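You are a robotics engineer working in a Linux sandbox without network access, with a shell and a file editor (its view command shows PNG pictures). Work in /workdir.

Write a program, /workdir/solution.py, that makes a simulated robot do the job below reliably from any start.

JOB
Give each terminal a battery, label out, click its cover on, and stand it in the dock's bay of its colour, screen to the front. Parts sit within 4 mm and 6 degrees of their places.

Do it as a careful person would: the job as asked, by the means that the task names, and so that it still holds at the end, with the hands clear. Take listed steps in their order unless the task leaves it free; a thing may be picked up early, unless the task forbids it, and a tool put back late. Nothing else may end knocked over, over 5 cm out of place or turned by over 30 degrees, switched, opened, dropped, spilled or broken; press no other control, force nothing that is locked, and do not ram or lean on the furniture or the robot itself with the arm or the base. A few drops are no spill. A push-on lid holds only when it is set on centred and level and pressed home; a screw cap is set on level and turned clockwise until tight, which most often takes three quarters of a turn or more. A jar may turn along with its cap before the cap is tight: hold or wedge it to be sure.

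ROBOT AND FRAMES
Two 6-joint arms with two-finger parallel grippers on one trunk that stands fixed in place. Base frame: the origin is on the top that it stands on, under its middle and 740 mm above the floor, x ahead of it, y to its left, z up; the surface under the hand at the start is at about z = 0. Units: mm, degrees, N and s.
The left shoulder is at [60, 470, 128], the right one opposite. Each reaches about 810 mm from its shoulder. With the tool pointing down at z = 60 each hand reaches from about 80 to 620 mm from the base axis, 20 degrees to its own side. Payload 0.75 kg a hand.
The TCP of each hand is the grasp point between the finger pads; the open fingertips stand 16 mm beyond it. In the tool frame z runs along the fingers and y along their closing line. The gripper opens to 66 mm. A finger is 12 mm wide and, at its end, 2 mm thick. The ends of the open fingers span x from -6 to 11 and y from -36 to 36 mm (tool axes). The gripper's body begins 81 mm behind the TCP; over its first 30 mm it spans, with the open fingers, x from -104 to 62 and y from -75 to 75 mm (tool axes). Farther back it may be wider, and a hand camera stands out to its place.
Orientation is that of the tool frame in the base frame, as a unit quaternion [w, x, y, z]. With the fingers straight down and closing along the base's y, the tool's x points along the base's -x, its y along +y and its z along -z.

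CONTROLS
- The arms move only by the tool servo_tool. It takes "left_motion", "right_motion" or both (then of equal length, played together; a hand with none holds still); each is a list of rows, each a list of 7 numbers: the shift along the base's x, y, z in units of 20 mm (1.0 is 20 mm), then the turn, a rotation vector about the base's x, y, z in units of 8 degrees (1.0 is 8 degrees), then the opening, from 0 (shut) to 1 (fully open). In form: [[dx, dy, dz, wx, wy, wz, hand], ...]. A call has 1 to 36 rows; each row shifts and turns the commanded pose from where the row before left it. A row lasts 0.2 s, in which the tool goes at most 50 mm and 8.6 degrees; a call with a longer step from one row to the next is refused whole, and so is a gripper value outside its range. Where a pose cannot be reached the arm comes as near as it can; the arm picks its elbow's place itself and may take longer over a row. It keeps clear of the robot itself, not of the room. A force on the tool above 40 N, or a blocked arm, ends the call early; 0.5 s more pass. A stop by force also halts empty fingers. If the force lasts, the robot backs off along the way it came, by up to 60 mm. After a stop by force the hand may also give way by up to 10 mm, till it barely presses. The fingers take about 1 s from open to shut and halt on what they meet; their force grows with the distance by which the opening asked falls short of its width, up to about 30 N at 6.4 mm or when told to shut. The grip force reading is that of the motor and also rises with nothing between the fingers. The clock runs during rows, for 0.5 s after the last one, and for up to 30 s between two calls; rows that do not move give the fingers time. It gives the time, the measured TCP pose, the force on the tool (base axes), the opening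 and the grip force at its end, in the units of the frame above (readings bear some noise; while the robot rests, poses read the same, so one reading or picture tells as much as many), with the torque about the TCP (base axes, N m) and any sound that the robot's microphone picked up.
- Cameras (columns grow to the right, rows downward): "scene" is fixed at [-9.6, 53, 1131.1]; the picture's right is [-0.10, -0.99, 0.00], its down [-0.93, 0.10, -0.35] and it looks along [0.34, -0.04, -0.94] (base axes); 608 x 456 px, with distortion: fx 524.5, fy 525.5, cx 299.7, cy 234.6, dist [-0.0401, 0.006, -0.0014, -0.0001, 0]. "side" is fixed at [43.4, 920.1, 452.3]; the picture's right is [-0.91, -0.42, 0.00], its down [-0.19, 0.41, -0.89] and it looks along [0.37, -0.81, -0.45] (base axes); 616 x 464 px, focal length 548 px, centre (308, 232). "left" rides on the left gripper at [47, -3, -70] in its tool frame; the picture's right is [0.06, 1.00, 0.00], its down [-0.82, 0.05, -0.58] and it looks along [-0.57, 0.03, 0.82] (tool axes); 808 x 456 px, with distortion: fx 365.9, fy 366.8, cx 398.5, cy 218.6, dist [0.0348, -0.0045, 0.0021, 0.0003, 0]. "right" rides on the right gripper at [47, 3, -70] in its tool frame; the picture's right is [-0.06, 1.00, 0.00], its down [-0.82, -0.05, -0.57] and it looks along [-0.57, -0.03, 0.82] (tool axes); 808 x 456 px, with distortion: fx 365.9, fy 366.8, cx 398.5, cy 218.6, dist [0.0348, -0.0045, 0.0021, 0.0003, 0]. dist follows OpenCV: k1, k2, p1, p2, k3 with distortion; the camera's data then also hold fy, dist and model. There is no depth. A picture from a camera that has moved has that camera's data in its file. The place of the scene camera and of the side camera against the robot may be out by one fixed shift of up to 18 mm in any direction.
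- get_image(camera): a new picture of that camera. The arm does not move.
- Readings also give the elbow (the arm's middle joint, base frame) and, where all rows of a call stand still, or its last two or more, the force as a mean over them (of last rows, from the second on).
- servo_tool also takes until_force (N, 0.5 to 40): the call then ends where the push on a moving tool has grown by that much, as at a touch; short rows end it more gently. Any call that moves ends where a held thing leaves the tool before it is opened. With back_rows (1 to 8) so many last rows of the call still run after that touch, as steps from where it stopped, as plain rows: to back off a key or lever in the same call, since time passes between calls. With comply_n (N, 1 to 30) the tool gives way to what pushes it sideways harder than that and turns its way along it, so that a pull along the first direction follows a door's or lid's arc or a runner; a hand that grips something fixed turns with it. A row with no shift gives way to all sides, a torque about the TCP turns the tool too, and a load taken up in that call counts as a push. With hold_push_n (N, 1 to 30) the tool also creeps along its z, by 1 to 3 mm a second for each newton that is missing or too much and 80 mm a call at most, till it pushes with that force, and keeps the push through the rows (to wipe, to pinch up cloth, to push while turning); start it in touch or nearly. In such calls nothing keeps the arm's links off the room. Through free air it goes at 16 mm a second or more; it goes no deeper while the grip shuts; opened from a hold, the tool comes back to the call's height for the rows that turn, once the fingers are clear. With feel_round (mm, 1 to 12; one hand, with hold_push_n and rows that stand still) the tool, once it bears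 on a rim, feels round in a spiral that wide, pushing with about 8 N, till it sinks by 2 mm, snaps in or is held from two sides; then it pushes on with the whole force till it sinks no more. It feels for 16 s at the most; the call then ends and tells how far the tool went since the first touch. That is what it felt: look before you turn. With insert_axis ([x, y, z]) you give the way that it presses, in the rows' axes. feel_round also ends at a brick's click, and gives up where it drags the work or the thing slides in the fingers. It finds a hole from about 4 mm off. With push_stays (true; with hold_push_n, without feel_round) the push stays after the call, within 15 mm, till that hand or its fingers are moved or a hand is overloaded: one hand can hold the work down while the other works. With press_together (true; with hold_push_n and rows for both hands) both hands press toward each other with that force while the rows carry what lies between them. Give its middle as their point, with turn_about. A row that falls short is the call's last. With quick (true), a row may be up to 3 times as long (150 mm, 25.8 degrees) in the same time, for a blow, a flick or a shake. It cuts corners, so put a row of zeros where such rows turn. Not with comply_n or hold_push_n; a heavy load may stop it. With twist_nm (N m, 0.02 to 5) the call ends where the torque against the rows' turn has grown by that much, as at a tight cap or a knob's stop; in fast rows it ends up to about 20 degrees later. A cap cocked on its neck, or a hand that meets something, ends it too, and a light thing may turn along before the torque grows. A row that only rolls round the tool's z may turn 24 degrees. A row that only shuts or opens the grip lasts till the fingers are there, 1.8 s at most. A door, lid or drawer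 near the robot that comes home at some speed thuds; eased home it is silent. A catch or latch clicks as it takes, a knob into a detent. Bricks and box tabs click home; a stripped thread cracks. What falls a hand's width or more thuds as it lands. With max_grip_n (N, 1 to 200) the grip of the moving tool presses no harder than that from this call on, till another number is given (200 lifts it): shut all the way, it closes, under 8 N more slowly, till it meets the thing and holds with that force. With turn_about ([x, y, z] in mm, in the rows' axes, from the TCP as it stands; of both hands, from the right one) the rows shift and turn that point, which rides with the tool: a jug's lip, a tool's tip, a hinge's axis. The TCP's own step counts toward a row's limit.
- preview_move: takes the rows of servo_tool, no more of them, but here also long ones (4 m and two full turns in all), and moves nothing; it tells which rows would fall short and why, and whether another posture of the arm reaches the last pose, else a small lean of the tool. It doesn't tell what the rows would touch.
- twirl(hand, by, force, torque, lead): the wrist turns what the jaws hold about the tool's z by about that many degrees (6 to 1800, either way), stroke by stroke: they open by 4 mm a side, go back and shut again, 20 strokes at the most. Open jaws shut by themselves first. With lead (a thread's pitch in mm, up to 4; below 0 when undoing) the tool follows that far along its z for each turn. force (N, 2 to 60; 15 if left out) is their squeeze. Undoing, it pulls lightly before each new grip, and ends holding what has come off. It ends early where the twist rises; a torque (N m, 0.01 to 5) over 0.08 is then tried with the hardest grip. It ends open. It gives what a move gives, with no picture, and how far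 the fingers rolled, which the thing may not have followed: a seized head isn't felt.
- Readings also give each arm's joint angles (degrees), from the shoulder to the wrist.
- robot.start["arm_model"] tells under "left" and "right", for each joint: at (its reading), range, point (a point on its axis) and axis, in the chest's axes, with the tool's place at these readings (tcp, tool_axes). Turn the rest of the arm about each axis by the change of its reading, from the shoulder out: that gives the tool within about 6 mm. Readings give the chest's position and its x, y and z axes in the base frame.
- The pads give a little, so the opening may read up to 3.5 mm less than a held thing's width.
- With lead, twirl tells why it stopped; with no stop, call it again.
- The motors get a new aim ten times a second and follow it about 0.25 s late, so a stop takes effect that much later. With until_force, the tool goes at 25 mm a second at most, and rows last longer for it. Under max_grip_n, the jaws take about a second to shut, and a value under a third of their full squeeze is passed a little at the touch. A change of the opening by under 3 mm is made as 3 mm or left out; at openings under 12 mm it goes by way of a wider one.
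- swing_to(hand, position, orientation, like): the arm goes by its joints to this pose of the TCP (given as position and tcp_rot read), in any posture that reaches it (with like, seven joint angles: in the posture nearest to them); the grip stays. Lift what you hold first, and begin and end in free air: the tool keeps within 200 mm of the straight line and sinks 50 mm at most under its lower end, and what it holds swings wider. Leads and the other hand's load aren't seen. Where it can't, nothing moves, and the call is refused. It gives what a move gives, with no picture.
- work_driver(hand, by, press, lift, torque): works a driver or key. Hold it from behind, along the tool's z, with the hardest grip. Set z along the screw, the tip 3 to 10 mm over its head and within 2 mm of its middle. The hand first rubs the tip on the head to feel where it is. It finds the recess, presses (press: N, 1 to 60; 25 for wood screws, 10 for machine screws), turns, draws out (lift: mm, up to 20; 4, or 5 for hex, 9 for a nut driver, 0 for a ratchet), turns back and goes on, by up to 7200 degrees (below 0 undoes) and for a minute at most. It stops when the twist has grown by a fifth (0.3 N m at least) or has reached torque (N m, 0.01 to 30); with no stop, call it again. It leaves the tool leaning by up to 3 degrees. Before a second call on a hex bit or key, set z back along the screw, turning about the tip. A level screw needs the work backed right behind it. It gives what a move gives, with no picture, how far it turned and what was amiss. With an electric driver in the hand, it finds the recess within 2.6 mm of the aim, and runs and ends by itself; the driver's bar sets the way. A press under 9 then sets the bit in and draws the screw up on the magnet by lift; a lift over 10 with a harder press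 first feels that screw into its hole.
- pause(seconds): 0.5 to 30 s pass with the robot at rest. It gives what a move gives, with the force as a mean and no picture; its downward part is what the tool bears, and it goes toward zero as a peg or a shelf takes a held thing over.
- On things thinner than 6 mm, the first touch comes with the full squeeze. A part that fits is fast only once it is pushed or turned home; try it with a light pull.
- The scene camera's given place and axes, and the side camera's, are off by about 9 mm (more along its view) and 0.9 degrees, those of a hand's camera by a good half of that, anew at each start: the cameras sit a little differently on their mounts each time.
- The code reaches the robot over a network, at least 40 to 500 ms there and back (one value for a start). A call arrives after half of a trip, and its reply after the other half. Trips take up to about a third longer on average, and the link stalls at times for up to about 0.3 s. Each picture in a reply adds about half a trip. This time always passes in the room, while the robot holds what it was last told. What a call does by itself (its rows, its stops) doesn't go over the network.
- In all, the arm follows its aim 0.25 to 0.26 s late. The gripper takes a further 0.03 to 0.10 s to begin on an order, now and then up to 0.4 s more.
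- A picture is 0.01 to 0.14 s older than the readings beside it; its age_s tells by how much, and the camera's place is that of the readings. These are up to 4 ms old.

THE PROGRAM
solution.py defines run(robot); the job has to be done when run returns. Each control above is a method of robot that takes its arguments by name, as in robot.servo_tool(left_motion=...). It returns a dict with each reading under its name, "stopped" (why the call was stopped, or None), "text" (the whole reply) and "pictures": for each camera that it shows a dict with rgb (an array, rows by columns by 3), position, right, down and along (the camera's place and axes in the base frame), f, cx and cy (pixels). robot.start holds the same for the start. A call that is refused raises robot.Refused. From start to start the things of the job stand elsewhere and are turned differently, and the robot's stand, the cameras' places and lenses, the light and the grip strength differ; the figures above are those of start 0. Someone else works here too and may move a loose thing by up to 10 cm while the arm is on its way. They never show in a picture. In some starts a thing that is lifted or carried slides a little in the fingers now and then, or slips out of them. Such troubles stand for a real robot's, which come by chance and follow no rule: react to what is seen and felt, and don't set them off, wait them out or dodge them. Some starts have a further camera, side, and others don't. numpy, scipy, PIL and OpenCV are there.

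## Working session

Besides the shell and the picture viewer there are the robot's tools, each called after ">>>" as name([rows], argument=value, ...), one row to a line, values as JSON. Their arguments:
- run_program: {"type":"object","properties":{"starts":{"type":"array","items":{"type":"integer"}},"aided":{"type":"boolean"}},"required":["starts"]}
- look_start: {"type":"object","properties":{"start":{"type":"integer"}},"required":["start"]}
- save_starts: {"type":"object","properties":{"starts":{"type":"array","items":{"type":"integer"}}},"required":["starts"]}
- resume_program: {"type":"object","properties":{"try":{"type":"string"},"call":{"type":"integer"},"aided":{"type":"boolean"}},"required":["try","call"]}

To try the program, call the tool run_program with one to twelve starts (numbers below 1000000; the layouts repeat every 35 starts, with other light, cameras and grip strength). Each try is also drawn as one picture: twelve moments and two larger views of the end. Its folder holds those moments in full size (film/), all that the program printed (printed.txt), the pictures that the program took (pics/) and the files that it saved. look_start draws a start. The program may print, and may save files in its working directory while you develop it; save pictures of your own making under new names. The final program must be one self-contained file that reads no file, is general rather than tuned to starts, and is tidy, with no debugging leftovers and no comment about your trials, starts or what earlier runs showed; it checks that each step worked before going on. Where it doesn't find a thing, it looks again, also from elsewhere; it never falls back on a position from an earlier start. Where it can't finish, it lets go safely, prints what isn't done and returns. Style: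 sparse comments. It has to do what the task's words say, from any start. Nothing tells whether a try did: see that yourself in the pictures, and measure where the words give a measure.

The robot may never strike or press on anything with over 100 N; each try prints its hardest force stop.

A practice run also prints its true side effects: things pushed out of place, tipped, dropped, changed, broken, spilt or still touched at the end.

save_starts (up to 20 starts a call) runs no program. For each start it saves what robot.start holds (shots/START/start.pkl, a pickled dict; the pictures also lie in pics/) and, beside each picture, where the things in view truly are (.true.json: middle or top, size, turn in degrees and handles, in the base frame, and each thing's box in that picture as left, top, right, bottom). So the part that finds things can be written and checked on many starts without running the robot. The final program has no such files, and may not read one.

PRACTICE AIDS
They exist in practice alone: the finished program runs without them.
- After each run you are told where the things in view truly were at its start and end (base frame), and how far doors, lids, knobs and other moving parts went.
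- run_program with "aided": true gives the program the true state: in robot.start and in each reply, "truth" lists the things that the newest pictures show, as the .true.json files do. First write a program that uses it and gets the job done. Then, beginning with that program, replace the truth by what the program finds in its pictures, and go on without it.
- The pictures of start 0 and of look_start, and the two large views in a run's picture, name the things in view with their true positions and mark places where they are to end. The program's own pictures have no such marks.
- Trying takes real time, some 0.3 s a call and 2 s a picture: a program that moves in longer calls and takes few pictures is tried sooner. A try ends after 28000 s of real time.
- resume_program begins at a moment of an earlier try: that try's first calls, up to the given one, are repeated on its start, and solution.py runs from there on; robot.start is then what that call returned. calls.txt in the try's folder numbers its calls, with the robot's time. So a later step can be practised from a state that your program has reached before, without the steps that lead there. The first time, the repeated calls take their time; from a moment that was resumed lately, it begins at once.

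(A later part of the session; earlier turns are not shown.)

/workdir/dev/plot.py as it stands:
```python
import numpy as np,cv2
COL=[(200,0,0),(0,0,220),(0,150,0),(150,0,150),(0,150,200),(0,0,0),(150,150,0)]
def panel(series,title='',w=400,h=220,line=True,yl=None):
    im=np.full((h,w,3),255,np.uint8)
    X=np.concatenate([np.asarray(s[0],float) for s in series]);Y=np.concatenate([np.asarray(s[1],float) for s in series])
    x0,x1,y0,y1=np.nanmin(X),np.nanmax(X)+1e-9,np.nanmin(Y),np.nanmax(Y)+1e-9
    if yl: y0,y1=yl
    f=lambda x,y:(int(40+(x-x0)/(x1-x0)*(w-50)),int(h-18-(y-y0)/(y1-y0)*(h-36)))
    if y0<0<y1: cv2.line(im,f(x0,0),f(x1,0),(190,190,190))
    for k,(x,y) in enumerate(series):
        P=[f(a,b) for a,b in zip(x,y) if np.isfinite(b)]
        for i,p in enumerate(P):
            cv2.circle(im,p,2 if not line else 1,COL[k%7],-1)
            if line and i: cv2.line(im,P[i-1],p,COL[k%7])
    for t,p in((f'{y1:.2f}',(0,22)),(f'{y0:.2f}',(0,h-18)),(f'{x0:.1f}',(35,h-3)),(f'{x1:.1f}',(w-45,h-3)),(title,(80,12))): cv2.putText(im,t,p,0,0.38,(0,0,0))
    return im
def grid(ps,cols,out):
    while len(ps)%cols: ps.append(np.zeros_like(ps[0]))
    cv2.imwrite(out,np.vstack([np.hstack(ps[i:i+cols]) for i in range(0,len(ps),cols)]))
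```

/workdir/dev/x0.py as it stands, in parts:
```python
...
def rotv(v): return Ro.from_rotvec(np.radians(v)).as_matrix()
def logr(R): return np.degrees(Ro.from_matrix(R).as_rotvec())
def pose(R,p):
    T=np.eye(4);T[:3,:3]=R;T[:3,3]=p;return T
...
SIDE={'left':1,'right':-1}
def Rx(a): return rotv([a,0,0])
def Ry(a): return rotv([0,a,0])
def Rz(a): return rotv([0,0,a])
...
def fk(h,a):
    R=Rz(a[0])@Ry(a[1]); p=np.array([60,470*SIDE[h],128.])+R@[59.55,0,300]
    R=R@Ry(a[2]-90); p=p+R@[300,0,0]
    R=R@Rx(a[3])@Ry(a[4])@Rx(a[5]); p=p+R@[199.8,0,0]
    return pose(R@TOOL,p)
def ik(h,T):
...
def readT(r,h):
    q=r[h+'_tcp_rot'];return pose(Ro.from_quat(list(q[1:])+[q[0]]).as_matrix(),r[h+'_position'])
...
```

View /workdir/tmp/m0.png

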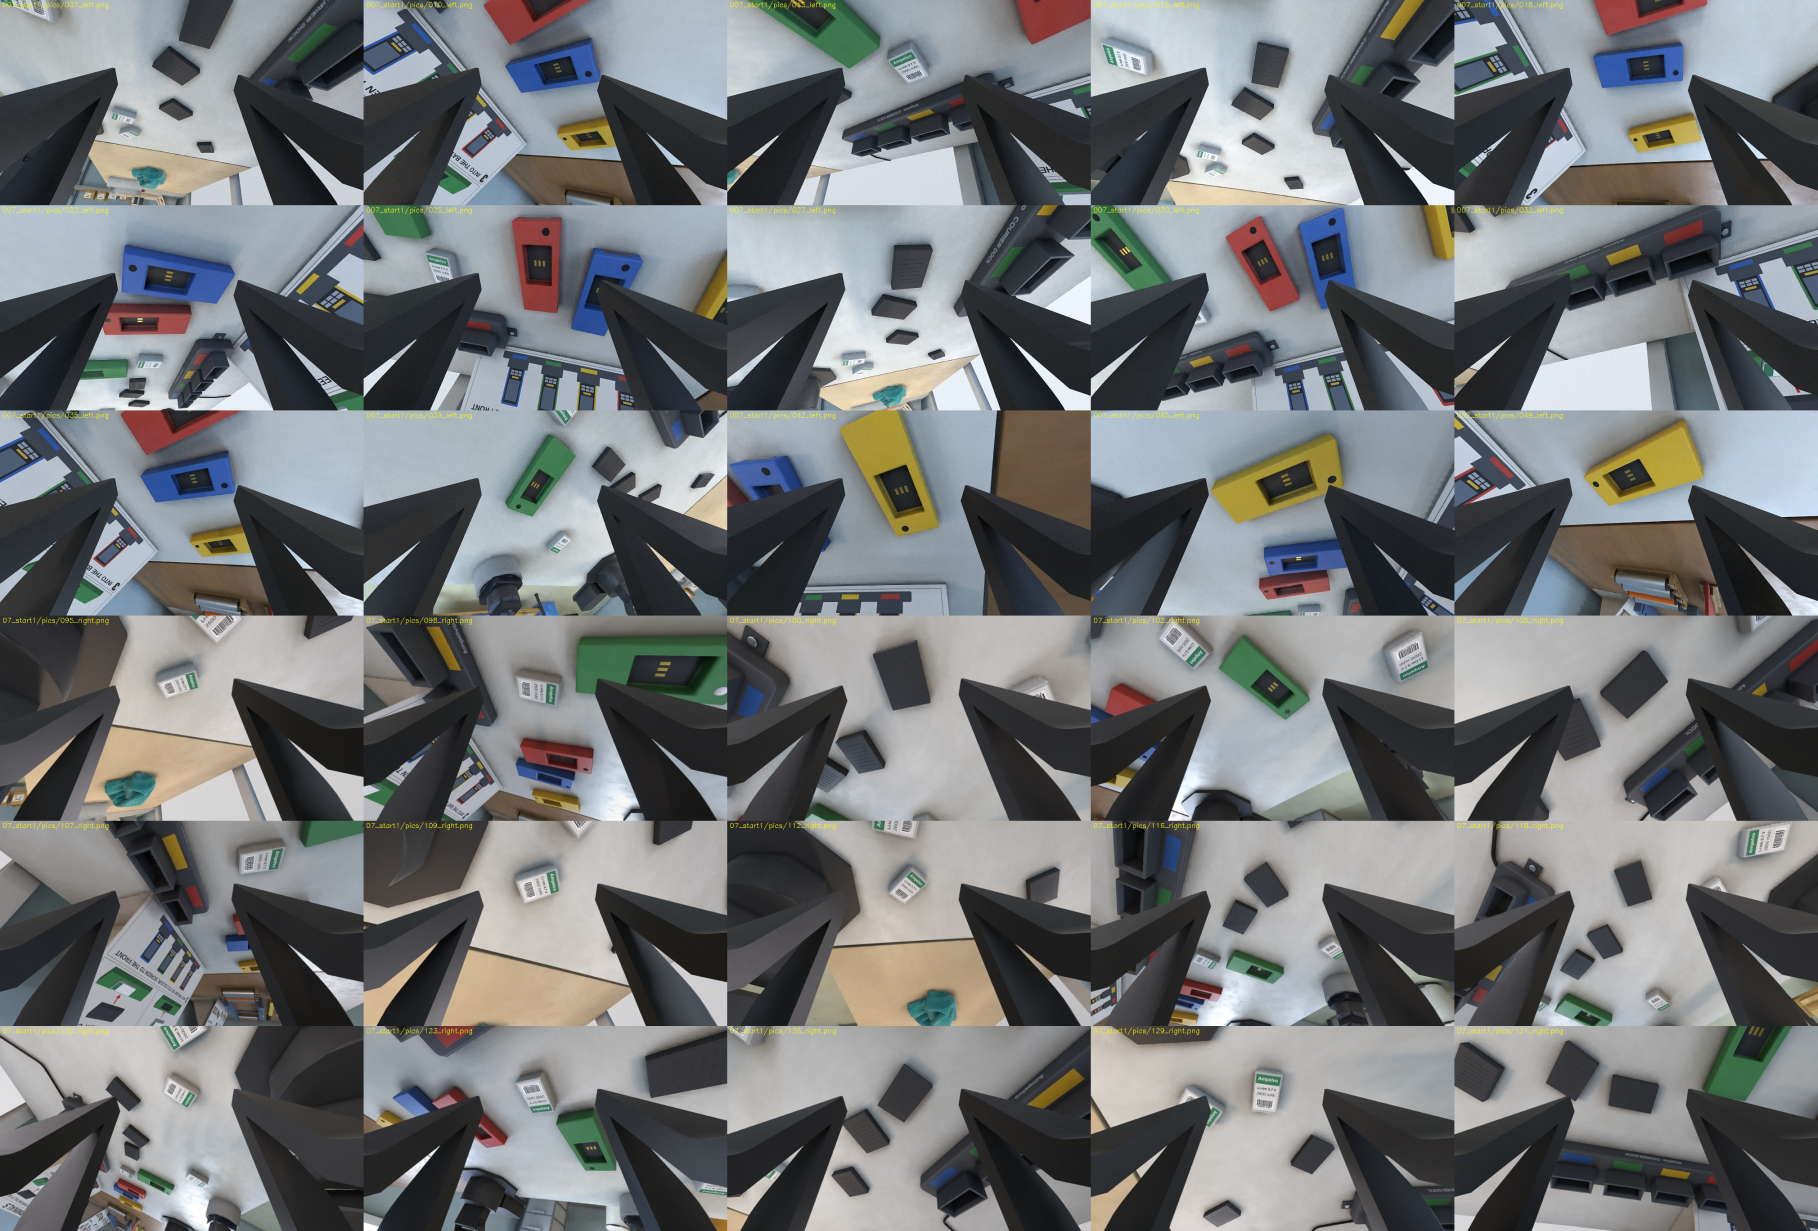

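```bash
cd /workdir; cat > dev/v0.py <<'E'
import cv2
from x0 import *
class Cam:
    def __init__(s,p):
        s.rgb=p['rgb'];s.h,s.w=s.rgb.shape[:2]
        R=np.array([p['right'],p['down'],p['along']],float).T
        u,_,v=np.linalg.svd(R); s.T=pose(u@v,p['position'])
        s.f=np.array([p['f'],p.get('fy',p['f'])]); s.c=np.array([p['cx'],p['cy']]); s.k=np.array(p.get('dist',np.zeros(5)),float)
    def pix(s,P):
        z=np.maximum(P[...,2],1e-3);x=P[...,0]/z;y=P[...,1]/z;r=np.minimum(x*x+y*y,3);k1,k2,p1,p2,k3=s.k
        d=1+r*(k1+r*(k2+r*k3))
        return np.stack([x*d+2*p1*x*y+p2*(r+2*x*x),y*d+p1*(r+2*y*y)+2*p2*x*y],-1)*s.f+s.c
    def proj(s,P,T=None):
        T=s.T if T is None else T
        return s.pix((P-T[:3,3])@T[:3,:3])
def app(T,P): return np.asarray(P,float)@T[:3,:3].T+T[:3,3]
def inv(T): return pose(T[:3,:3].T,-T[:3,:3].T@T[:3,3])
def box(sz,z0=0):
    x,y,z=sz[0]/2,sz[1]/2,sz[2]
    V=np.array([[a*x,b*y,z0+c*z] for c in(0,1) for a,b in((-1,-1),(1,-1),(1,1),(-1,1))])
    return V,[(i,(i+1)%4) for i in range(4)]+[(4+i,4+(i+1)%4) for i in range(4)]+[(i,i+4) for i in range(4)]
def truthT(t): return pose(Rz(t['yaw']),[t['centre'][0],t['centre'][1],0])
def views(run):
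    st,log=pickle.load(open(f'/workdir/runs/{run}/log.pkl','rb'));last=st;out=[]
    for e in log:
        if e[0]=='servo': last=e[2]
        elif e[1] in SIDE: out.append(dict(h=e[1],cam=Cam(e[2]['pictures'][e[1]]),read=last,truth=e[2].get('truth'),cmd=e[3][e[1]] if len(e)>3 else None))
    return out
E
python3 - <<'E'
import sys; sys.path.insert(0,'/workdir/dev')
from v0 import *; from plot import *
V=views('007_start1');ims=[]
for v in V[1::5]:
    im=v['cam'].rgb[:,:,::-1].copy()
    for t in v['truth']:
        if 'leaf' in t['name']: continue
        P,E=box(t['size']);P=app(truthT(t),P)
        if (app(inv(v['cam'].T),P)[:,2]<30).any(): continue
        p=v['cam'].proj(P).astype(int)
        for a,b in E: cv2.line(im,tuple(p[a]),tuple(p[b]),(255,0,255))
    ims.append(cv2.resize(im,None,fx=.55,fy=.55,interpolation=cv2.INTER_AREA))
grid(ims,3,'/workdir/tmp/m0.png')
E
```

```text
(no output)
```

View /workdir/tmp/m0.png

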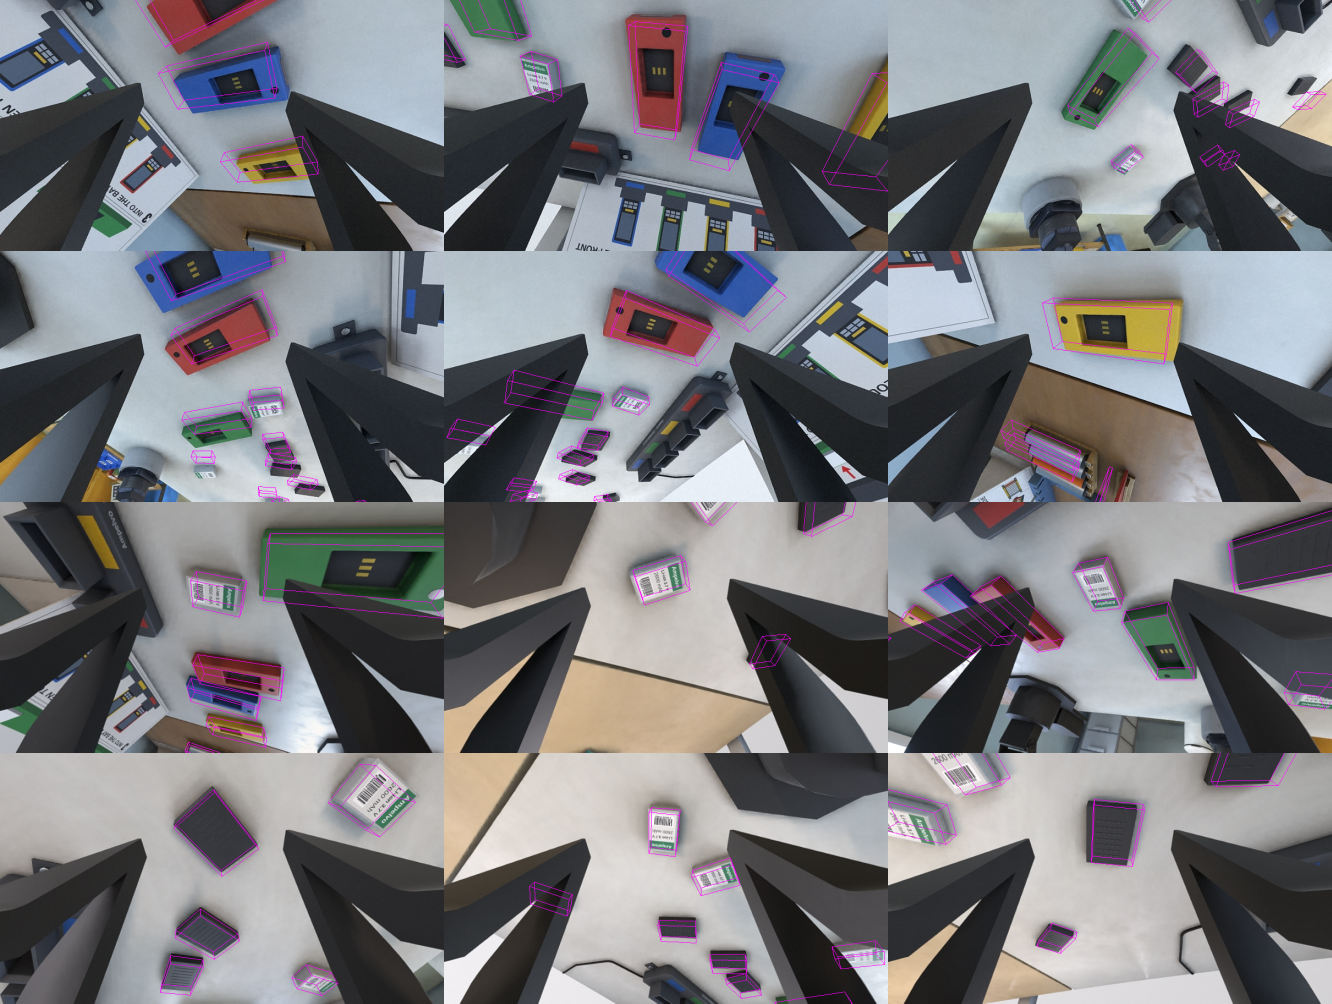

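```bash
cd /workdir; cat > dev/f0.py <<'E'
from v0 import *
def sig(x): return 1/(1+np.exp(-np.clip(x,-30,30)))
def feats(rgb):
    I=rgb.astype(np.float32)
    s=I[::4,::4].reshape(-1,3);v=s.max(1);m=(v>np.percentile(v,55))&(s.min(1)>0.68*v)&(v<250)
    w=np.median(s[m],0); I=I*(150/w)
    B=cv2.GaussianBlur(I,(0,0),0.8);r,g,b=B[...,0],B[...,1],B[...,2];V=B.max(2)+12
    F={'red':(r-np.maximum(g,b)-0.6*np.abs(g-b))/V,'green':(g-np.maximum(r,b))/V*1.5,'blue':(b-np.maximum(r,g))/V*1.3,'yellow':(np.minimum(r*1.0,g*1.1)-b-0.5*np.abs(r*.85-g))/V}
    F={k:np.clip((f-0.1)/0.2,0,1) for k,f in F.items()}
    F['dark']=-np.log(V/150)/0.7
    return I,F
def samp(I,p):
    sh=p.shape[:-1];p=p.reshape(-1,p.shape[-2],2).astype(np.float32)
    return cv2.remap(I,p[...,0],p[...,1],cv2.INTER_LINEAR,borderMode=cv2.BORDER_REPLICATE).reshape(sh+I.shape[2:])
def boxedges(lo,hi,r,kind):
    lo=np.array(lo,float)+r;hi=np.array(hi,float)-r;E=[];e=np.eye(3)
    for a in range(3):
        b,c=(a+1)%3,(a+2)%3
        for sb in(-1,1):
            for sc in(-1,1):
                p=np.zeros(3);p[b]=hi[b] if sb>0 else lo[b];p[c]=hi[c] if sc>0 else lo[c];q=p.copy();p[a]=lo[a];q[a]=hi[a]
                E.append((p,q,sb*e[b],sc*e[c],sb*e[b]+sc*e[c],r,kind))
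    return E
def rect(x0,x1,y0,y1,z,kind):
    P=np.array([[x0,y0,z],[x1,y0,z],[x1,y1,z],[x0,y1,z]],float);up=np.array([0,0,1.])
    return [(P[i],P[(i+1)%4],up,-up,np.cross(P[(i+1)%4]-P[i],up),0,kind) for i in range(4)]
def hidden(C,P,T,lo,hi):
    c=app(inv(T),C);d=app(inv(T),P)-c;d[np.abs(d)<1e-9]=1e-9
    a,b=(lo-c)/d,(hi-c)/d;t0=np.minimum(a,b).max(1);t1=np.maximum(a,b).min(1)
    return (t0<t1)&(t0<1)&(t1>0)
def samples(cam,Tc,T,E,step=5):
    c=app(inv(T),Tc[:3,3]);M=inv(Tc)@T;out=[]
    for i,(p,q,n1,n2,o,r,kind) in enumerate(E):
        v=c-p
        if (n1@v>0)==(n2@v>0): continue
        if n1@n2<-.5 and n1@v<0.15*np.linalg.norm(v): continue
        e=app(M,[p,q])
        if e[:,2].min()<25: continue
        L=np.linalg.norm(np.diff(cam.pix(e),axis=0))
        if L<7: continue
        n=int(min(40,max(1,(L-5)//step)));t=(2.5+(np.arange(n)+.5)/n*(L-5))/L
        d=(q-p)/np.linalg.norm(q-p);m=np.cross(d,v);m/=np.linalg.norm(m);m*=np.sign(m@o)
        out+=[(p+(q-p)*u+m*r,d,m,kind,i) for u in t]
    if not out: return None
    return [np.array(x) for x in zip(*out)]
def measure(cam,I,F,mask,Tc,T,S,R):
    X,D,Mo,kind,idx=S;M=inv(Tc)@T
    p=cam.pix(app(M,X));d=cam.pix(app(M,X+D*.1))-p;n=np.c_[d[:,1],-d[:,0]];n/=np.linalg.norm(n,axis=1)[:,None]
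    n*=np.sign(((cam.pix(app(M,X+Mo*.1))-p)*n).sum(1))[:,None]
    t=np.arange(-R-4,R+4.1);Q=p[:,None]+t[None,:,None]*n[:,None]
    C=np.zeros(Q.shape[:2],np.float32)
    for k in set(kind): C[kind==k]=samp(F[k.lstrip('-')],Q[kind==k])*(-1 if k[0]=='-' else 1)
    bad=(samp(mask,Q)>0.01)|(Q[...,0]<1)|(Q[...,1]<1)|(Q[...,0]>cam.w-2)|(Q[...,1]>cam.h-2)
    s=np.clip(C[:,2:-6]-C[:,6:-2],0,1.2)*~(bad[:,2:-6]|bad[:,6:-2]|bad[:,4:-4])
    j=(s*(1-0.4*(t[4:-4]/(R+1))**2)).argmax(1);i=np.arange(len(j));sc=s[i,j]
    P=samp(I,Q);u=(P[i,j+2]-P[i,j+6]);G=np.maximum(((P[:,:-1]-P[:,1:])*u[:,None]).sum(2),0)
    w=G[i[:,None],j[:,None]+np.arange(2,6)]**2+1e-6
    off=(w*(t[j+4][:,None]+np.arange(-1.5,2))).sum(1)/w.sum(1)
    seen=~bad[:,R+2:R+7].any(1)
    return p+n*off[:,None],n,sc,seen,off
def twist(x,c):
    R=rotv(x[3:]);return pose(R,x[:3]+c-R@c)
def hat_jac(cam,Tc,W,n):
    p=cam.proj(W,Tc);g=np.stack([((cam.proj(W+e*.01,Tc)-p)*n).sum(1)/.01 for e in np.eye(3)],1)
    return p,g
E
cat > dev/c0.py <<'E'
from f0 import *
from plot import *
def fmask(v):
    m=np.zeros((456,808),np.float32)
    cv2.fillPoly(m,[np.array([[0,220],[250,130],[305,130],[305,200],[210,456],[0,456]]),np.array([[808,220],[545,130],[490,130],[490,200],[590,456],[808,456]])],1);return m
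def model(t):
    n=t['name']
    if n=='battery cover': return boxedges([-23.2,-33.3,0],[23.2,33.3,12],0.5,'dark')
    if n.endswith(' terminal'): return boxedges([-28,-68,0],[28,68,21],1.5,n.split()[0])
def fitcam(v,things,Tc,sched=(20,14,10,6,4,3,3),sig0=(10,10,10,3,3,3)):
    cam=v['cam'];I,F=feats(cam.rgb);mask=fmask(v);x=np.zeros(6);T0=Tc;Pr=np.diag(1/np.array(sig0,float)**2)
    for R in sched:
        obs=[]
        for k,(T,E,lo,hi) in enumerate(things):
            if E is None or np.linalg.norm(T[:3,3]-Tc[:3,3])>650: continue
            S=samples(cam,Tc,T,E)
            if S is None: continue
            q,n,sc,seen,off=measure(cam,I,F,mask,Tc,T,S,R);W=app(T,S[0]);ok=(sc>.35)&seen
            if R<8:
              for k2,(T2,_,l,h) in enumerate(things):
                if k2!=k: ok&=~hidden(Tc[:3,3],W,T2,l-1,h+1)
            obs.append((W[ok],q[ok],n[ok],np.full(ok.sum(),k),S[0][ok],S[4][ok],S[2][ok]))
        if not obs: return None
        W,q,n,K,X,ID,MO=[np.concatenate(a) for a in zip(*obs)]
        if len(W)<20: return None
        for it in range(4):
            p,g=hat_jac(cam,Tc,W,n);r=((q-p)*n).sum(1);J=-np.c_[g,np.cross(W-Tc[:3,3],g)*np.pi/180]
            c=max(1.,R*0.5*0.7**it);w=1/(1+(r/c)**2)**2/(c*c*4)
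            H=J.T@(J*w[:,None]);dx=np.linalg.solve(H+Pr,J.T@(w*r)-Pr@x);x+=dx;Tc=twist(dx,Tc[:3,3])@Tc
    return dict(Tc=Tc,K=K,X=X,q=q,n=n,r=r,H=H,ID=ID,MO=MO)
def things_of(v): return [(truthT(t),model(t),-np.array([t['size'][0]/2,t['size'][1]/2,0]),np.array([t['size'][0]/2,t['size'][1]/2,t['size'][2]])) for t in v['truth'][:12]]
if __name__=='__main__':
  for run in sys.argv[1:] if (sys:=__import__('sys')) else 0:
    V=views(run)
    for v in V:
        f=v['fit']=fitcam(v,things_of(v),v['cam'].T)
        if f: 
            E=f['Tc']@inv(v['cam'].T);print(v['h'][0],len(f['r']),'%.2f %.2f'%(np.median(np.abs(f['r'])),np.mean(np.abs(f['r'])<1.5)),f['Tc'][:3,3]-v['cam'].T[:3,3],logr(E[:3,:3]),np.sqrt(np.diag(np.linalg.inv(f['H']+np.eye(6)*1e-6)))[[0,3]])
    pickle.dump(V,open(f'/workdir/tmp/{run}.pkl','wb'))
E
cd dev; time python3 c0.py 007_start1 | awk 'NR%2==0'; python3 c0.py 007_start0 007_start7 >/dev/null
```

```text
l 184 0.31 0.94 [-3.4 -3.5 -1.1] [ 0.2 -2.1 -4.2] [2.7 0.2]
l 144 0.28 1.00 [-3.1 -6.1 -4.6] [-0.9 -4.1 -2. ] [2.4 0.3]
l 183 0.20 1.00 [ 0.1  0.7 -3.9] [ 2.7 -4.2 -2.9] [1.2 0.1]
l 142 0.31 0.99 [-3.6 -7.7  0. ] [-0.8 -4.4 -3.2] [1.9 0.2]
l 36 0.30 1.00 [ 1.8 -6.4 -1.6] [ 1.2 -2.2 -1.8] [19.3  8. ]
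l 115 0.20 1.00 [-2.2 -9.5  2.9] [-0.7 -4.8 -3.1] [3.  0.6]
l 36 0.45 0.83 [ 0.9 -3.6  0.1] [-0.6 -2.3 -2.6] [30.4 17.9]
l 226 0.36 0.93 [-4.5 -4.7 -2.5] [-1.2 -1.8 -3.2] [1.3 0.1]
l 215 0.23 0.96 [-2.   2.3 -7.2] [ 2.7 -3.9 -2.5] [1.5 0.2]
l 114 0.15 1.00 [-2.6 -8.  -1.3] [-1.4 -4.3 -3.9] [2.9 0.3]
l 198 0.25 0.99 [ 0.2 -1.4 -6.9] [ 0.7 -4.9 -3.2] [2.4 0.1]
l 93 0.09 0.99 [-3.7  4.1 -3.9] [ 0.8 -1.8 -3.3] [3.3 3.7]
l 95 0.13 0.95 [-1.4  0.2 -0.8] [ 1.5 -1.9 -3.1] [4.  2.2]
l 148 0.26 0.89 [-1.7 -0.9 -3.6] [ 2.  -4.8 -3.6] [2.  0.4]
r 31 0.06 1.00 [-3.2 -0.3  2.4] [ 0.6 -0.9  0.5] [75.4 24.5]
r 144 0.37 0.96 [-3.2 -0.1  0.3] [ 0.6 -0.1 -0.3] [3.4 0.3]
r 104 0.30 1.00 [-7.4  1.1 -3. ] [ 1.1 -2.9  0.1] [5.4 0.6]
r 28 0.05 1.00 [-1.4 -1.9  2.9] [ 0.5 -1.3 -0.2] [70.  22.5]
r 152 0.29 0.90 [-3.4  1.5  0.3] [ 0.6 -0.1 -0.3] [2.  0.2]
r 68 0.21 1.00 [-3.  -3.1  0.3] [ 0.5 -0.3 -0.4] [6.3 0.5]
r 126 0.36 0.94 [-0.5  3.9 -0.6] [ 0.4 -0.8 -0.2] [6.2 0.5]
r 210 0.35 0.98 [-3.4  5.8 -3. ] [ 0.7 -1.  -0.4] [2.2 0.2]
r 171 0.46 1.00 [-5.6  0.9  1.6] [ 0.5 -0.9 -0.4] [2.5 0.2]
r 146 0.15 0.99 [-4.3  3.2 -1.4] [ 1.2 -0.1 -0.6] [1.3 0.2]
r 234 0.20 0.91 [-4.1  2.4 -3.5] [ 1.1 -0.  -0.3] [0.8 0.2]
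r 60 0.08 1.00 [-3.5  0.7  4.1] [ 0.6 -0.5  0.2] [3.3 1.4]
r 50 0.19 1.00 [-2.  -1.3  5.8] [ 1.1 -1.4 -0.3] [9.2 2. ]
r 142 0.28 1.00 [-0.8  4.4 -0.4] [ 0.6 -1.2 -0.3] [1.9 0.4]
r 162 0.21 0.96 [-2.9  4.9 -1.4] [ 0.9 -0.5 -0.3] [1.4 0.1]
real	0m10.480s
user	0m9.528s
sys	0m1.091s
```

```bash
cd /workdir/dev; python3 - <<'E'
from v0 import *
np.set_printoptions(precision=3)
for run in ('007_start0','007_start1','007_start7'):
  V=views(run)
  for h in SIDE:
    M=np.array([inv(readT(v['read'],h))@v['cam'].T for v in V if v['h']==h])
    Rm=Ro.from_matrix(M[:,:3,:3]).mean()
    print(run,h,M[:,:3,3].mean(0),M[:,:3,3].std(0),Rm.as_euler('ZYX',degrees=True),Rm.as_rotvec(degrees=True),np.std([logr(m[:3,:3]@Rm.as_matrix().T) for m in M],0))
E
cat > ba0.py <<'E'
from c0 import *
from scipy.optimize import least_squares
import sys
np.set_printoptions(precision=2)
def mount(h,V):
    M=np.array([inv(readT(v['read'],h))@v['cam'].T for v in V if v['h']==h]);return pose(Ro.from_matrix(M[:,:3,:3]).mean().as_matrix(),M[:,:3,3].mean(0))
def frames(h,a):
    p0=np.array([60,470*SIDE[h],128.]);R0=Rz(a[0]);R1=R0@Ry(a[1]);p2=p0+R1@[59.55,0,300];R2=R1@Ry(a[2]-90);p4=p2+R2@[300,0,0]
    R3=R2@Rx(a[3]);R4=R3@Ry(a[4]);R5=R4@Rx(a[5])
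    return [p0,p0,p2,p4,p4,p4],[R0[:,2],R1[:,1],R2[:,1],R3[:,0],R4[:,1],R5[:,0]],[R0,R1,R2,R3,R4,R5]
def torques(h,a):
    P,A,R=frames(h,a)
    C=[(0,P[0]),(0.93,P[0]+R[1]@[20,0,230]),(0.32,P[2]+R[2]@[100,0,0]),(0.41,P[2]+R[2]@[250,0,0]),(0.115,P[3]+R[4]@[45,0,0]),(0.7,P[3]+R[5]@[100,0,0])]
    return np.array([sum(A[j]@np.cross(c-P[j],[0,0,-9.81e-3*m]) for m,c in C[j:]) for j in range(6)])
if __name__=='__main__':
 for run in sys.argv[1:]:
  V=[v for v in pickle.load(open(f'/workdir/tmp/{run}.pkl','rb')) if v['fit'] and np.mean(np.abs(v['fit']['r'])<1.5)>.8]
  MT={h:mount(h,V) for h in SIDE}
  for v in V:
    v['a']=ik(v['h'],v['cam'].T@inv(MT[v['h']]));v['tau']=torques(v['h'],v['a']);f=v['fit'];ok=np.abs(f['r'])<1.5
    v['o']=[f[k][ok] for k in('K','X','q','n','MO')]
  O0=[truthT(t) for t in V[0]['truth'][:12]];iscov=np.array([t['name']=='battery cover' for t in V[0]['truth'][:12]])
  for mode in('off','comp','back'):
    sg=np.r_[np.tile(np.r_[[3]*6,[0,.3,.5,2,2,0] if mode!='off' else [0]*6,[0,1,1,1,1,0] if mode=='back' else [0]*6,[4]*3,[.5]*3],2),np.tile([.3,.3,.3],12),[1]*6]+1e-6
    def camT(x,v):
        c=x[:24] if v['h']=='left' else x[24:48]
        return fk(v['h'],v['a']+c[:6]+c[6:12]*v['tau']+c[12:18]*np.tanh(v['tau']/.05))@pose(rotv(c[21:24]),c[18:21])@MT[v['h']]
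    def res(u):
        x=u*sg;O=np.array([pose(Rz(o[2])@T[:3,:3],T[:3,3]+[o[0],o[1],0]) for o,T in zip(x[48:84].reshape(12,3),O0)]);out=[]
        for v in V:
            K,X,q,n,MO=v['o'];X=X+np.c_[np.sign(X[:,:2]),X[:,2]>6]*np.where(iscov[K][:,None],x[84:87],x[87:90])
            W=np.einsum('nij,nj->ni',O[K,:3,:3],X)+O[K,:3,3]
            out.append(((q-v['cam'].proj(W,camT(x,v)))*n).sum(1)*.3)
        return np.concatenate(out+[u])
    s=least_squares(res,np.zeros(len(sg)),max_nfev=6,method='lm' if 0 else 'trf');x=s.x*sg
    print(run,mode,'rms px',np.std(s.fun[:-len(sg)])/.3,'size',x[84:])
    for c in(x[:24],x[24:48]): print('   off',c[:6],'comp',c[7:11],'back',c[13:17],'he',c[18:])
E
time python3 ba0.py 007_start1 007_start0 007_start7
```

```text
007_start0 left [ 46.911  -2.728 -69.27 ] [0.503 0.628 0.215] [ 86.457  -0.01  -35.138] [-28.122 -26.449  83.508] [0.057 0.053 0.045]
007_start0 right [ 46.947   3.053 -69.39 ] [0.48  0.515 0.247] [ 93.303   0.004 -35.089] [-26.889 -28.479  90.092] [0.05  0.052 0.036]
007_start1 left [ 47.56   -3.242 -69.495] [0.615 0.656 0.23 ] [ 86.632  -0.021 -35.073] [-28.032 -26.462  83.683] [0.058 0.048 0.043]
007_start1 right [ 47.285   2.571 -69.419] [0.686 0.468 0.167] [ 93.524   0.023 -35.089] [-26.864 -28.533  90.309] [0.065 0.049 0.043]
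007_start7 left [ 47.277  -2.526 -69.567] [0.597 0.478 0.185] [ 86.554   0.042 -35.131] [-28.139 -26.434  83.618] [0.081 0.092 0.046]
007_start7 right [ 47.305   3.195 -69.518] [0.608 0.394 0.216] [ 93.393   0.002 -35.158] [-26.923 -28.564  90.165] [0.103 0.047 0.051]
007_start1 off rms px 1.6793984176791896 size [-0.42  0.06 -0.74 -0.12 -0.59 -0.97]
   off [-1.42 -0.91  1.24  2.44 -3.21  1.8 ] comp [ 0. -0.  0.  0.] back [-0.  0.  0. -0.] he [ 0.27  1.6   5.75 -0.51 -0.04  0.05]
   off [ 0.15  0.39 -0.05  0.22 -0.78  0.63] comp [ 0.  0. -0.  0.] back [-0. -0.  0. -0.] he [-0.84  3.13 -1.03 -0.1  -0.5   0.02]
007_start1 comp rms px 1.646728290693484 size [-0.42  0.02 -0.57 -0.21 -0.61 -0.62]
   off [-1.37 -1.02  2.22  2.39 -3.44  1.85] comp [ 0.02 -0.2  -0.33 -0.62] back [ 0.  0.  0. -0.] he [ 0.1   1.42  4.46 -0.57  0.01  0.05]
   off [ 0.17  0.39  0.46  0.21 -0.83  0.62] comp [ 0.01 -0.13 -0.25 -0.26] back [-0.  0. -0. -0.] he [-0.93  3.16 -1.7  -0.06 -0.46  0.02]
007_start1 back rms px 1.6451627666209239 size [-0.4   0.01 -0.59 -0.22 -0.6  -0.59]
   off [-1.38 -0.91  1.94  2.39 -3.43  1.85] comp [ 0.02 -0.19 -0.33 -0.37] back [-0.1   0.22 -0.   -0.04] he [ 0.09  1.43  4.48 -0.58  0.01  0.05]
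   off [ 0.18  0.44  0.49  0.2  -0.84  0.63] comp [ 0.01 -0.15 -0.1  -0.15] back [-0.04  0.06 -0.03 -0.02] he [-0.93  3.19 -1.88 -0.06 -0.47  0.02]
007_start0 off rms px 2.535503505898635 size [-0.57 -0.25  0.33 -0.45 -1.12 -0.4 ]
   off [-0.1  -1.47  1.85 -2.11 -3.69 -1.58] comp [-0. -0. -0. -0.] back [0. 0. 0. 0.] he [ 2.14  3.58 -3.35  0.43 -0.63 -0.04]
   off [-1.06 -1.    0.69  3.41 -0.95  0.41] comp [ 0. -0.  0. -0.] back [ 0. -0.  0. -0.] he [ 0.54  0.18  3.49  0.57 -0.51  0.01]
007_start0 comp rms px 2.402073900045167 size [-0.59 -0.32  0.28 -0.42 -1.14 -0.7 ]
   off [-0.11 -1.84  1.28 -2.14 -2.99 -1.53] comp [0.05 0.04 1.94 0.12] back [-0. -0. -0.  0.] he [ 2.13  3.93  0.01  0.51 -0.67 -0.04]
   off [-1.04 -2.15  0.41  3.4  -1.1   0.44] comp [0.08 0.22 0.66 0.32] back [ 0. -0. -0. -0.] he [-0.34  0.45  5.95  0.65 -0.34  0.01]
007_start0 back rms px 2.337364562281284 size [-0.59 -0.32  0.24 -0.44 -1.28 -0.5 ]
   off [-0.06 -1.87  1.82 -2.11 -2.94 -1.42] comp [ 0.06 -0.18  6.49  1.35] back [-0.13  0.2  -0.58 -0.07] he [ 1.75  4.18  0.12  0.55 -0.43 -0.04]
   off [-1.05 -1.98  0.4   3.4  -1.12  0.42] comp [0.08 0.22 1.2  0.49] back [-0.22  0.05 -0.07 -0.02] he [-0.26  0.45  6.08  0.64 -0.37  0.01]
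007_start7 off rms px 2.575230202514984 size [-0.03 -0.15 -1.45  0.27 -0.34 -2.24]
   off [-0.5   0.24  0.13  1.57 -0.36  0.93] comp [-0. -0.  0.  0.] back [ 0. -0. -0. -0.] he [-0.09  0.89  0.1   0.51 -0.33  0.03]
   off [ 0.29  0.22  0.57  0.29 -2.46  1.69] comp [ 0.  0.  0. -0.] back [ 0.  0.  0. -0.] he [ 3.79 -1.59 -4.95 -0.36 -0.62  0.05]
007_start7 comp rms px 2.3806398004070735 size [-0.22 -0.16 -1.17  0.32 -0.56 -1.93]
   off [-0.56  1.18 -0.15  1.59 -0.58  0.94] comp [-0.06  0.05 -1.07 -0.9 ] back [ 0. -0. -0. -0.] he [-0.09  1.08 -3.74  0.55 -0.34  0.03]
   off [ 0.26 -2.53  2.98  0.32 -3.04  1.64] comp [ 0.21 -0.32  0.59  0.95] back [ 0. -0.  0. -0.] he [ 2.65 -1.4   0.29 -0.29 -0.32  0.05]
007_start7 back rms px 2.339174413453928 size [-0.36 -0.27 -0.85  0.34 -0.54 -2.01]
   off [-0.57  1.01 -0.18  1.59 -0.62  0.94] comp [-0.05  0.08 -0.22 -0.83] back [ 0.11 -0.02 -0.09 -0.02] he [-0.11  1.09 -3.62  0.55 -0.34  0.03]
   off [ 0.21 -2.32  3.02  0.39 -3.06  1.55] comp [ 0.22 -0.43  2.42  2.66] back [-0.26  0.33 -0.29 -0.24] he [ 2.12 -1.63  0.18 -0.29 -0.25  0.04]
real	1m16.737s
user	1m26.230s
sys	0m0.564s
```

```bash
cd /workdir/dev; cat > ba1.py <<'E'
from ba0 import *
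def jac_cols(h,a,Tc):
    P,A,_=frames(h,a);return np.array([np.r_[np.cross(A[j],Tc[:3,3]-P[j])*np.pi/180,A[j]] for j in range(6)]).T
for run in sys.argv[1:]:
  V=pickle.load(open(f'/workdir/tmp/{run}.pkl','rb'));MT={h:mount(h,V) for h in SIDE};prev={}
  for v in V:
    v['a']=ik(v['h'],v['cam'].T@inv(MT[v['h']]));v['tau']=torques(v['h'],v['a']);v['dir']=np.sign(v['a']-prev.get(v['h'],v['a']));prev[v['h']]=v['a']
  V=[v for v in V if v['fit'] and np.mean(np.abs(v['fit']['r'])<1.5)>.8]
  for v in V:
    f=v['fit'];ok=np.abs(f['r'])<1.5;v['o']=[f[k][ok] for k in('K','X','q','n','MO')]
  O0=[truthT(t) for t in V[0]['truth'][:12]];iscov=np.array([t['name']=='battery cover' for t in V[0]['truth'][:12]])
  G=dict(off=np.full(12,3.),comp=np.tile([0,.3,.5,2,2,0],2),dirn=np.full(12,.5),lin=np.full(12,1.),sin2=np.full(24,.5),he=np.tile([4,4,4,.5,.5,.5],2),intr=np.tile([3,3,3,.02],2),obj=np.full(36,.3),size=np.ones(6),view=np.tile([.3]*6,len(V)))
  for use in (['view'],['view','intr'],[],['intr'],['dirn'],['lin'],['sin2'],['intr','dirn','lin']):
    sg={k:(g if k in use+['off','comp','he','obj','size'] else g*0) for k,g in G.items()};sg=np.concatenate(list(sg.values()));ix=dict(zip(G,np.split(np.arange(len(sg)),np.cumsum([len(g) for g in G.values()]))))
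    x=np.zeros(len(sg))
    for it in range(3):
      H=np.eye(len(sg));b=-x/(sg+1e-12);rr=[]
      O=np.array([pose(Rz(o[2])@T[:3,:3],T[:3,3]+[o[0],o[1],0]) for o,T in zip(x[ix['obj']].reshape(12,3),O0)])
      for iv,v in enumerate(V):
        s=int(v['h']=='right');sl=lambda k,n:ix[k][s*n:s*n+n];ar=np.radians(v['a'])
        B=np.zeros((6,len(sg)));j=np.arange(6)
        B[j,sl('off',6)]=1;B[j,sl('comp',6)]=v['tau'];B[j,sl('dirn',6)]=v['dir'];B[j,sl('lin',6)]=ar;B[j,sl('sin2',12)[:6]]=np.sin(2*ar);B[j,sl('sin2',12)[6:]]=np.cos(2*ar);B[j,ix['view'][iv*6:iv*6+6]]=1
        a=v['a']+B@x;he=x[sl('he',6)];Tt=fk(v['h'],a);Tc=Tt@pose(rotv(he[3:]),he[:3])@MT[v['h']]
        K,X,q,n,MO=v['o'];sn=np.c_[np.sign(X[:,:2]),X[:,2]>6];sz=x[ix['size']];X=X+sn*np.where(iscov[K][:,None],sz[:3],sz[3:])
        W=np.einsum('nij,nj->ni',O[K,:3,:3],X)+O[K,:3,3];cam=v['cam']
        p,g=hat_jac(cam,Tc,W,n);u=(p-cam.c)/cam.f;Ji=np.c_[(u*n).sum(1),n,(u*n).sum(1)*(u*u).sum(1)*366]
        r=((q-p)*n).sum(1)-Ji@x[sl('intr',4)];Jc=-np.c_[g,np.cross(W-Tc[:3,3],g)*np.pi/180]
        J=Jc@jac_cols(v['h'],a,Tc)@B;J[:,sl('intr',4)]=Ji
        J[:,sl('he',6)]=-np.c_[g@Tt[:3,:3],np.cross(W-Tt[:3,3],g)@Tt[:3,:3]*np.pi/180]
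        i=np.arange(len(K));ob=ix['obj'][0]+3*K;J[i,ob]=g[:,0];J[i,ob+1]=g[:,1];J[i,ob+2]=np.cross(W-O[K,:3,3],g)[:,2]*np.pi/180
        gs=np.einsum('ni,nij->nj',g,O[K,:3,:3])*sn;J[:,ix['size']]=np.c_[gs*iscov[K][:,None],gs*~iscov[K][:,None]]
        J=J*sg*.7;H+=J.T@J;b+=J.T@r*.7;rr.append(r)
      x+=np.linalg.solve(H,b)*sg
    print(run,use,'rms %.2f'%np.std(np.concatenate(rr)),*[f'{k} {x[ix[k]]}' for k in use if k not in('view','sin2') and len(use)<3])
    if use==['view']:
        for s in SIDE: print('   view sd',x[ix['view']].reshape(-1,6)[[v['h']==s for v in V]].std(0))
        print('   size',x[ix['size']],'comp',x[ix['comp']])
E
time python3 ba1.py 007_start1 007_start0 007_start7
```

```text
007_start1 ['view'] rms 0.25
   view sd [0.27 0.25 0.21 0.43 0.29 0.13]
   view sd [0.06 0.09 0.06 0.09 0.1  0.07]
   size [-0.35  0.03 -0.67 -0.1  -0.33 -0.01] comp [ 0.    0.13 -0.52 -0.19 -0.21  0.    0.    0.05 -0.11 -0.37 -0.23  0.  ]
007_start1 ['view', 'intr'] rms 0.25 intr [ 1.03 -1.18  0.48  0.   -1.79  0.19 -1.14 -0.  ]
007_start1 [] rms 1.51
007_start1 ['intr'] rms 1.50 intr [ 2.42 -1.45  1.98  0.01 -1.62 -0.54 -0.42 -0.  ]
007_start1 ['dirn'] rms 1.48 dirn [ 0.01 -0.04  0.01 -0.06 -0.03 -0.08 -0.01  0.08  0.06  0.01  0.    0.02]
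007_start1 ['lin'] rms 1.50 lin [ 0.35  0.77  0.27  0.38  0.32  0.08 -0.05 -0.19  0.27  1.47  0.17 -0.04]
007_start1 ['sin2'] rms 1.48
007_start1 ['intr', 'dirn', 'lin'] rms 1.45
007_start0 ['view'] rms 0.39
   view sd [0.51 0.47 0.3  0.7  0.73 0.51]
   view sd [0.17 0.15 0.15 0.21 0.1  0.12]
   size [-0.42 -0.02 -0.32 -0.22 -0.61  0.05] comp [ 0.    0.11  0.03  0.14  3.53  0.    0.   -0.01 -0.14  0.57  0.42  0.  ]
007_start0 ['view', 'intr'] rms 0.39 intr [-2.86 -1.5  -2.65  0.   -1.21 -0.54 -0.87 -0.  ]
007_start0 [] rms 2.29
007_start0 ['intr'] rms 2.26 intr [ 6.81 -1.77 -1.6  -0.    0.27 -1.95 -2.09 -0.  ]
007_start0 ['dirn'] rms 2.21 dirn [ 0.1   0.11  0.13  0.18  0.07  0.08  0.02  0.    0.   -0.02  0.01  0.01]
007_start0 ['lin'] rms 2.09 lin [ 1.38  0.64 -0.18 -3.67 -0.    0.56  0.31 -0.25 -0.3  -0.29  0.38  0.11]
007_start0 ['sin2'] rms 2.06
007_start0 ['intr', 'dirn', 'lin'] rms 2.02
007_start7 ['view'] rms 0.33
   view sd [0.11 0.24 0.28 0.14 0.25 0.16]
   view sd [0.28 0.19 0.27 0.15 0.49 0.24]
   size [-0.33  0.01 -0.79 -0.04 -0.57 -0.35] comp [ 0.    0.02 -0.2  -0.31 -0.23  0.    0.    0.07  0.26  0.41  1.91  0.  ]
007_start7 ['view', 'intr'] rms 0.33 intr [ 1.5  -0.17 -1.07  0.    1.11 -0.49  0.27  0.  ]
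007_start7 [] rms 2.32
007_start7 ['intr'] rms 2.29 intr [-0.41 -0.31 -3.44  0.   -3.59  2.79 -1.79  0.  ]
007_start7 ['dirn'] rms 2.21 dirn [ 0.   -0.    0.05 -0.03  0.02  0.11 -0.06  0.13 -0.01  0.01 -0.04 -0.32]
007_start7 ['lin'] rms 1.92 lin [-0.3  -0.74  0.24  0.44 -0.08 -0.01  0.39 10.64  0.62 -6.22  0.61 -0.04]
007_start7 ['sin2'] rms 1.62
007_start7 ['intr', 'dirn', 'lin'] rms 1.79
real	0m10.560s
user	0m20.136s
sys	0m0.397s
```

```bash
cd /workdir/dev; python3 - <<'E'
s=open('ba1.py').read()
s=s.replace("J=J*sg*.7;H+=J.T@J;b+=J.T@r*.7;rr.append(r)","w=.7/np.sqrt(1+(np.mean(r*r)/(1.0 if it>2 else 25 if it>0 else 1e4))**2);J=J*sg*w;H+=J.T@J;b+=J.T@r*w;rr.append(r);v['pred']=Tc")
s=s.replace("for it in range(3)","for it in range(7)").replace("'rms %.2f'%np.std(np.concatenate(rr))","'rms',np.percentile([np.sqrt(np.mean(r*r)) for r in rr],[25,50,75,90,100])")
s=s.replace("['view'],['view','intr'],[],['intr'],['dirn'],['lin'],['sin2'],['intr','dirn','lin']","['view'],['intr'],['dirn'],['lin'],['sin2'],[]")
s+="""
  print(*[f'{k} {x[ix[k]]}' for k in('off','comp','he','size')],sep='\\n')
  for v in V: v['fit']=fitcam(v,things_of(v),v['pred'],(6,4,3,3),(2,2,2,.5,.5,.5))
  pickle.dump(V,open(f'/workdir/tmp/{run}b.pkl','wb'))
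"""
open('ba1.py','w').write(s)
E
python3 ba1.py 007_start1 007_start0 007_start7 >/dev/null;  python3 ba1.py 007_start1b 007_start0b 007_start7b
```

```text
007_start1b ['view'] rms [0.17 0.2  0.24 0.3  0.38]
   view sd [0.19 0.17 0.19 0.17 0.18 0.13]
   view sd [0.06 0.08 0.06 0.1  0.09 0.06]
   size [-0.34  0.02 -0.63 -0.13 -0.31 -0.02] comp [ 0.    0.11 -0.56  0.22  0.33  0.    0.    0.04 -0.1  -0.3  -0.31  0.  ]
007_start1b ['intr'] rms [0.39 0.49 0.62 1.08 2.27] intr [ 2.1  -2.72  0.07  0.   -0.9  -0.68 -0.13  0.  ]
007_start1b ['dirn'] rms [0.41 0.5  0.64 1.01 1.87] dirn [ 0.02 -0.01 -0.    0.01 -0.01 -0.03 -0.01  0.05  0.04  0.01 -0.    0.02]
007_start1b ['lin'] rms [0.4  0.54 0.72 0.81 1.29] lin [ 0.33  0.11  0.34  0.86  0.71  0.06 -0.09  0.03  0.25  1.24  0.22 -0.04]
007_start1b ['sin2'] rms [0.39 0.49 0.66 0.78 1.76]
007_start1b [] rms [0.41 0.48 0.67 1.12 1.83]
off [-1.31 -1.08  2.13  2.39 -3.16  1.86  0.04  0.42  0.17  0.22 -0.8   0.55]
comp [ 0.    0.03 -0.27  0.2  -0.12  0.    0.    0.   -0.06 -0.31 -0.38  0.  ]
he [-0.32  1.42  6.17 -0.52  0.13  0.05 -0.83  3.15 -1.51 -0.07 -0.48  0.02]
size [-0.35  0.07 -0.76 -0.27 -0.59 -0.16]
007_start0b ['view'] rms [0.17 0.21 0.28 0.32 0.39]
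   view sd [0.2  0.21 0.16 0.24 0.29 0.19]
   view sd [0.13 0.11 0.12 0.21 0.09 0.1 ]
   size [-0.35  0.02 -0.45 -0.16 -0.36 -0.04] comp [ 0.    0.09  0.09  0.33 -0.44  0.    0.    0.02 -0.07  0.58  0.6   0.  ]
007_start0b ['intr'] rms [0.52 0.77 1.09 1.86 2.8 ] intr [-1.59 -1.84 -2.81 -0.    0.53 -1.57 -2.8  -0.  ]
007_start0b ['dirn'] rms [0.56 0.7  0.96 1.44 2.77] dirn [ 0.07  0.03  0.06  0.01  0.07 -0.    0.05  0.03  0.03 -0.01  0.03 -0.01]
007_start0b ['lin'] rms [0.54 0.61 0.93 1.28 2.79] lin [ 0.55 -1.08  0.42  0.25  0.71 -0.01  0.45 -0.41 -0.14 -0.78  0.68  0.08]
007_start0b ['sin2'] rms [0.43 0.55 0.8  1.2  3.38]
007_start0b [] rms [0.63 0.82 1.15 1.65 2.89]
off [-0.15 -2.05  1.15 -2.3  -3.5  -1.48 -1.07 -2.04  1.47  3.47 -0.9   0.42]
comp [ 0.    0.06  0.18  1.19 -0.92  0.    0.    0.08 -0.14  0.87  0.71  0.  ]
he [ 2.59  3.17 -1.01  0.01 -0.99 -0.04 -0.45  0.36  6.22  0.62 -0.33  0.01]
size [-0.41  0.05 -0.3  -0.46 -0.8   0.21]
007_start7b ['view'] rms [0.16 0.2  0.26 0.33 0.45]
   view sd [0.1  0.12 0.11 0.09 0.1  0.1 ]
   view sd [0.17 0.12 0.13 0.12 0.11 0.12]
   size [-0.34 -0.02 -0.73 -0.05 -0.32 -0.04] comp [ 0.    0.02 -0.1  -0.6  -0.65  0.    0.    0.07  0.12  0.31 -0.58  0.  ]
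007_start7b ['intr'] rms [0.43 0.64 0.83 1.38 3.04] intr [-0.96 -0.48 -1.53  0.   -1.46 -0.25  1.09  0.  ]
007_start7b ['dirn'] rms [0.43 0.6  0.89 1.12 4.02] dirn [-0.01 -0.01  0.02  0.    0.01  0.    0.01  0.07  0.01  0.03 -0.02  0.05]
007_start7b ['lin'] rms [0.42 0.5  0.69 1.02 2.62] lin [-0.23 -0.97  0.25  0.34 -0.08 -0.03  0.4   0.42  0.1  -0.5   0.35  0.04]
007_start7b ['sin2'] rms [0.37 0.46 0.75 0.97 1.36]
007_start7b [] rms [0.44 0.66 0.86 1.41 3.3 ]
off [-0.54  0.92 -0.14  1.69 -0.53  0.97  0.49 -1.71  1.69  0.33 -3.21  1.85]
comp [ 0.   -0.03  0.06 -1.22 -0.73  0.    0.    0.07  0.04  0.32 -0.25  0.  ]
he [-0.22  1.09 -4.39  0.51 -0.27  0.03  1.68  0.27 -1.77  0.56  0.02  0.05]
size [-0.47 -0.12 -0.56  0.01 -0.32 -0.26]
```

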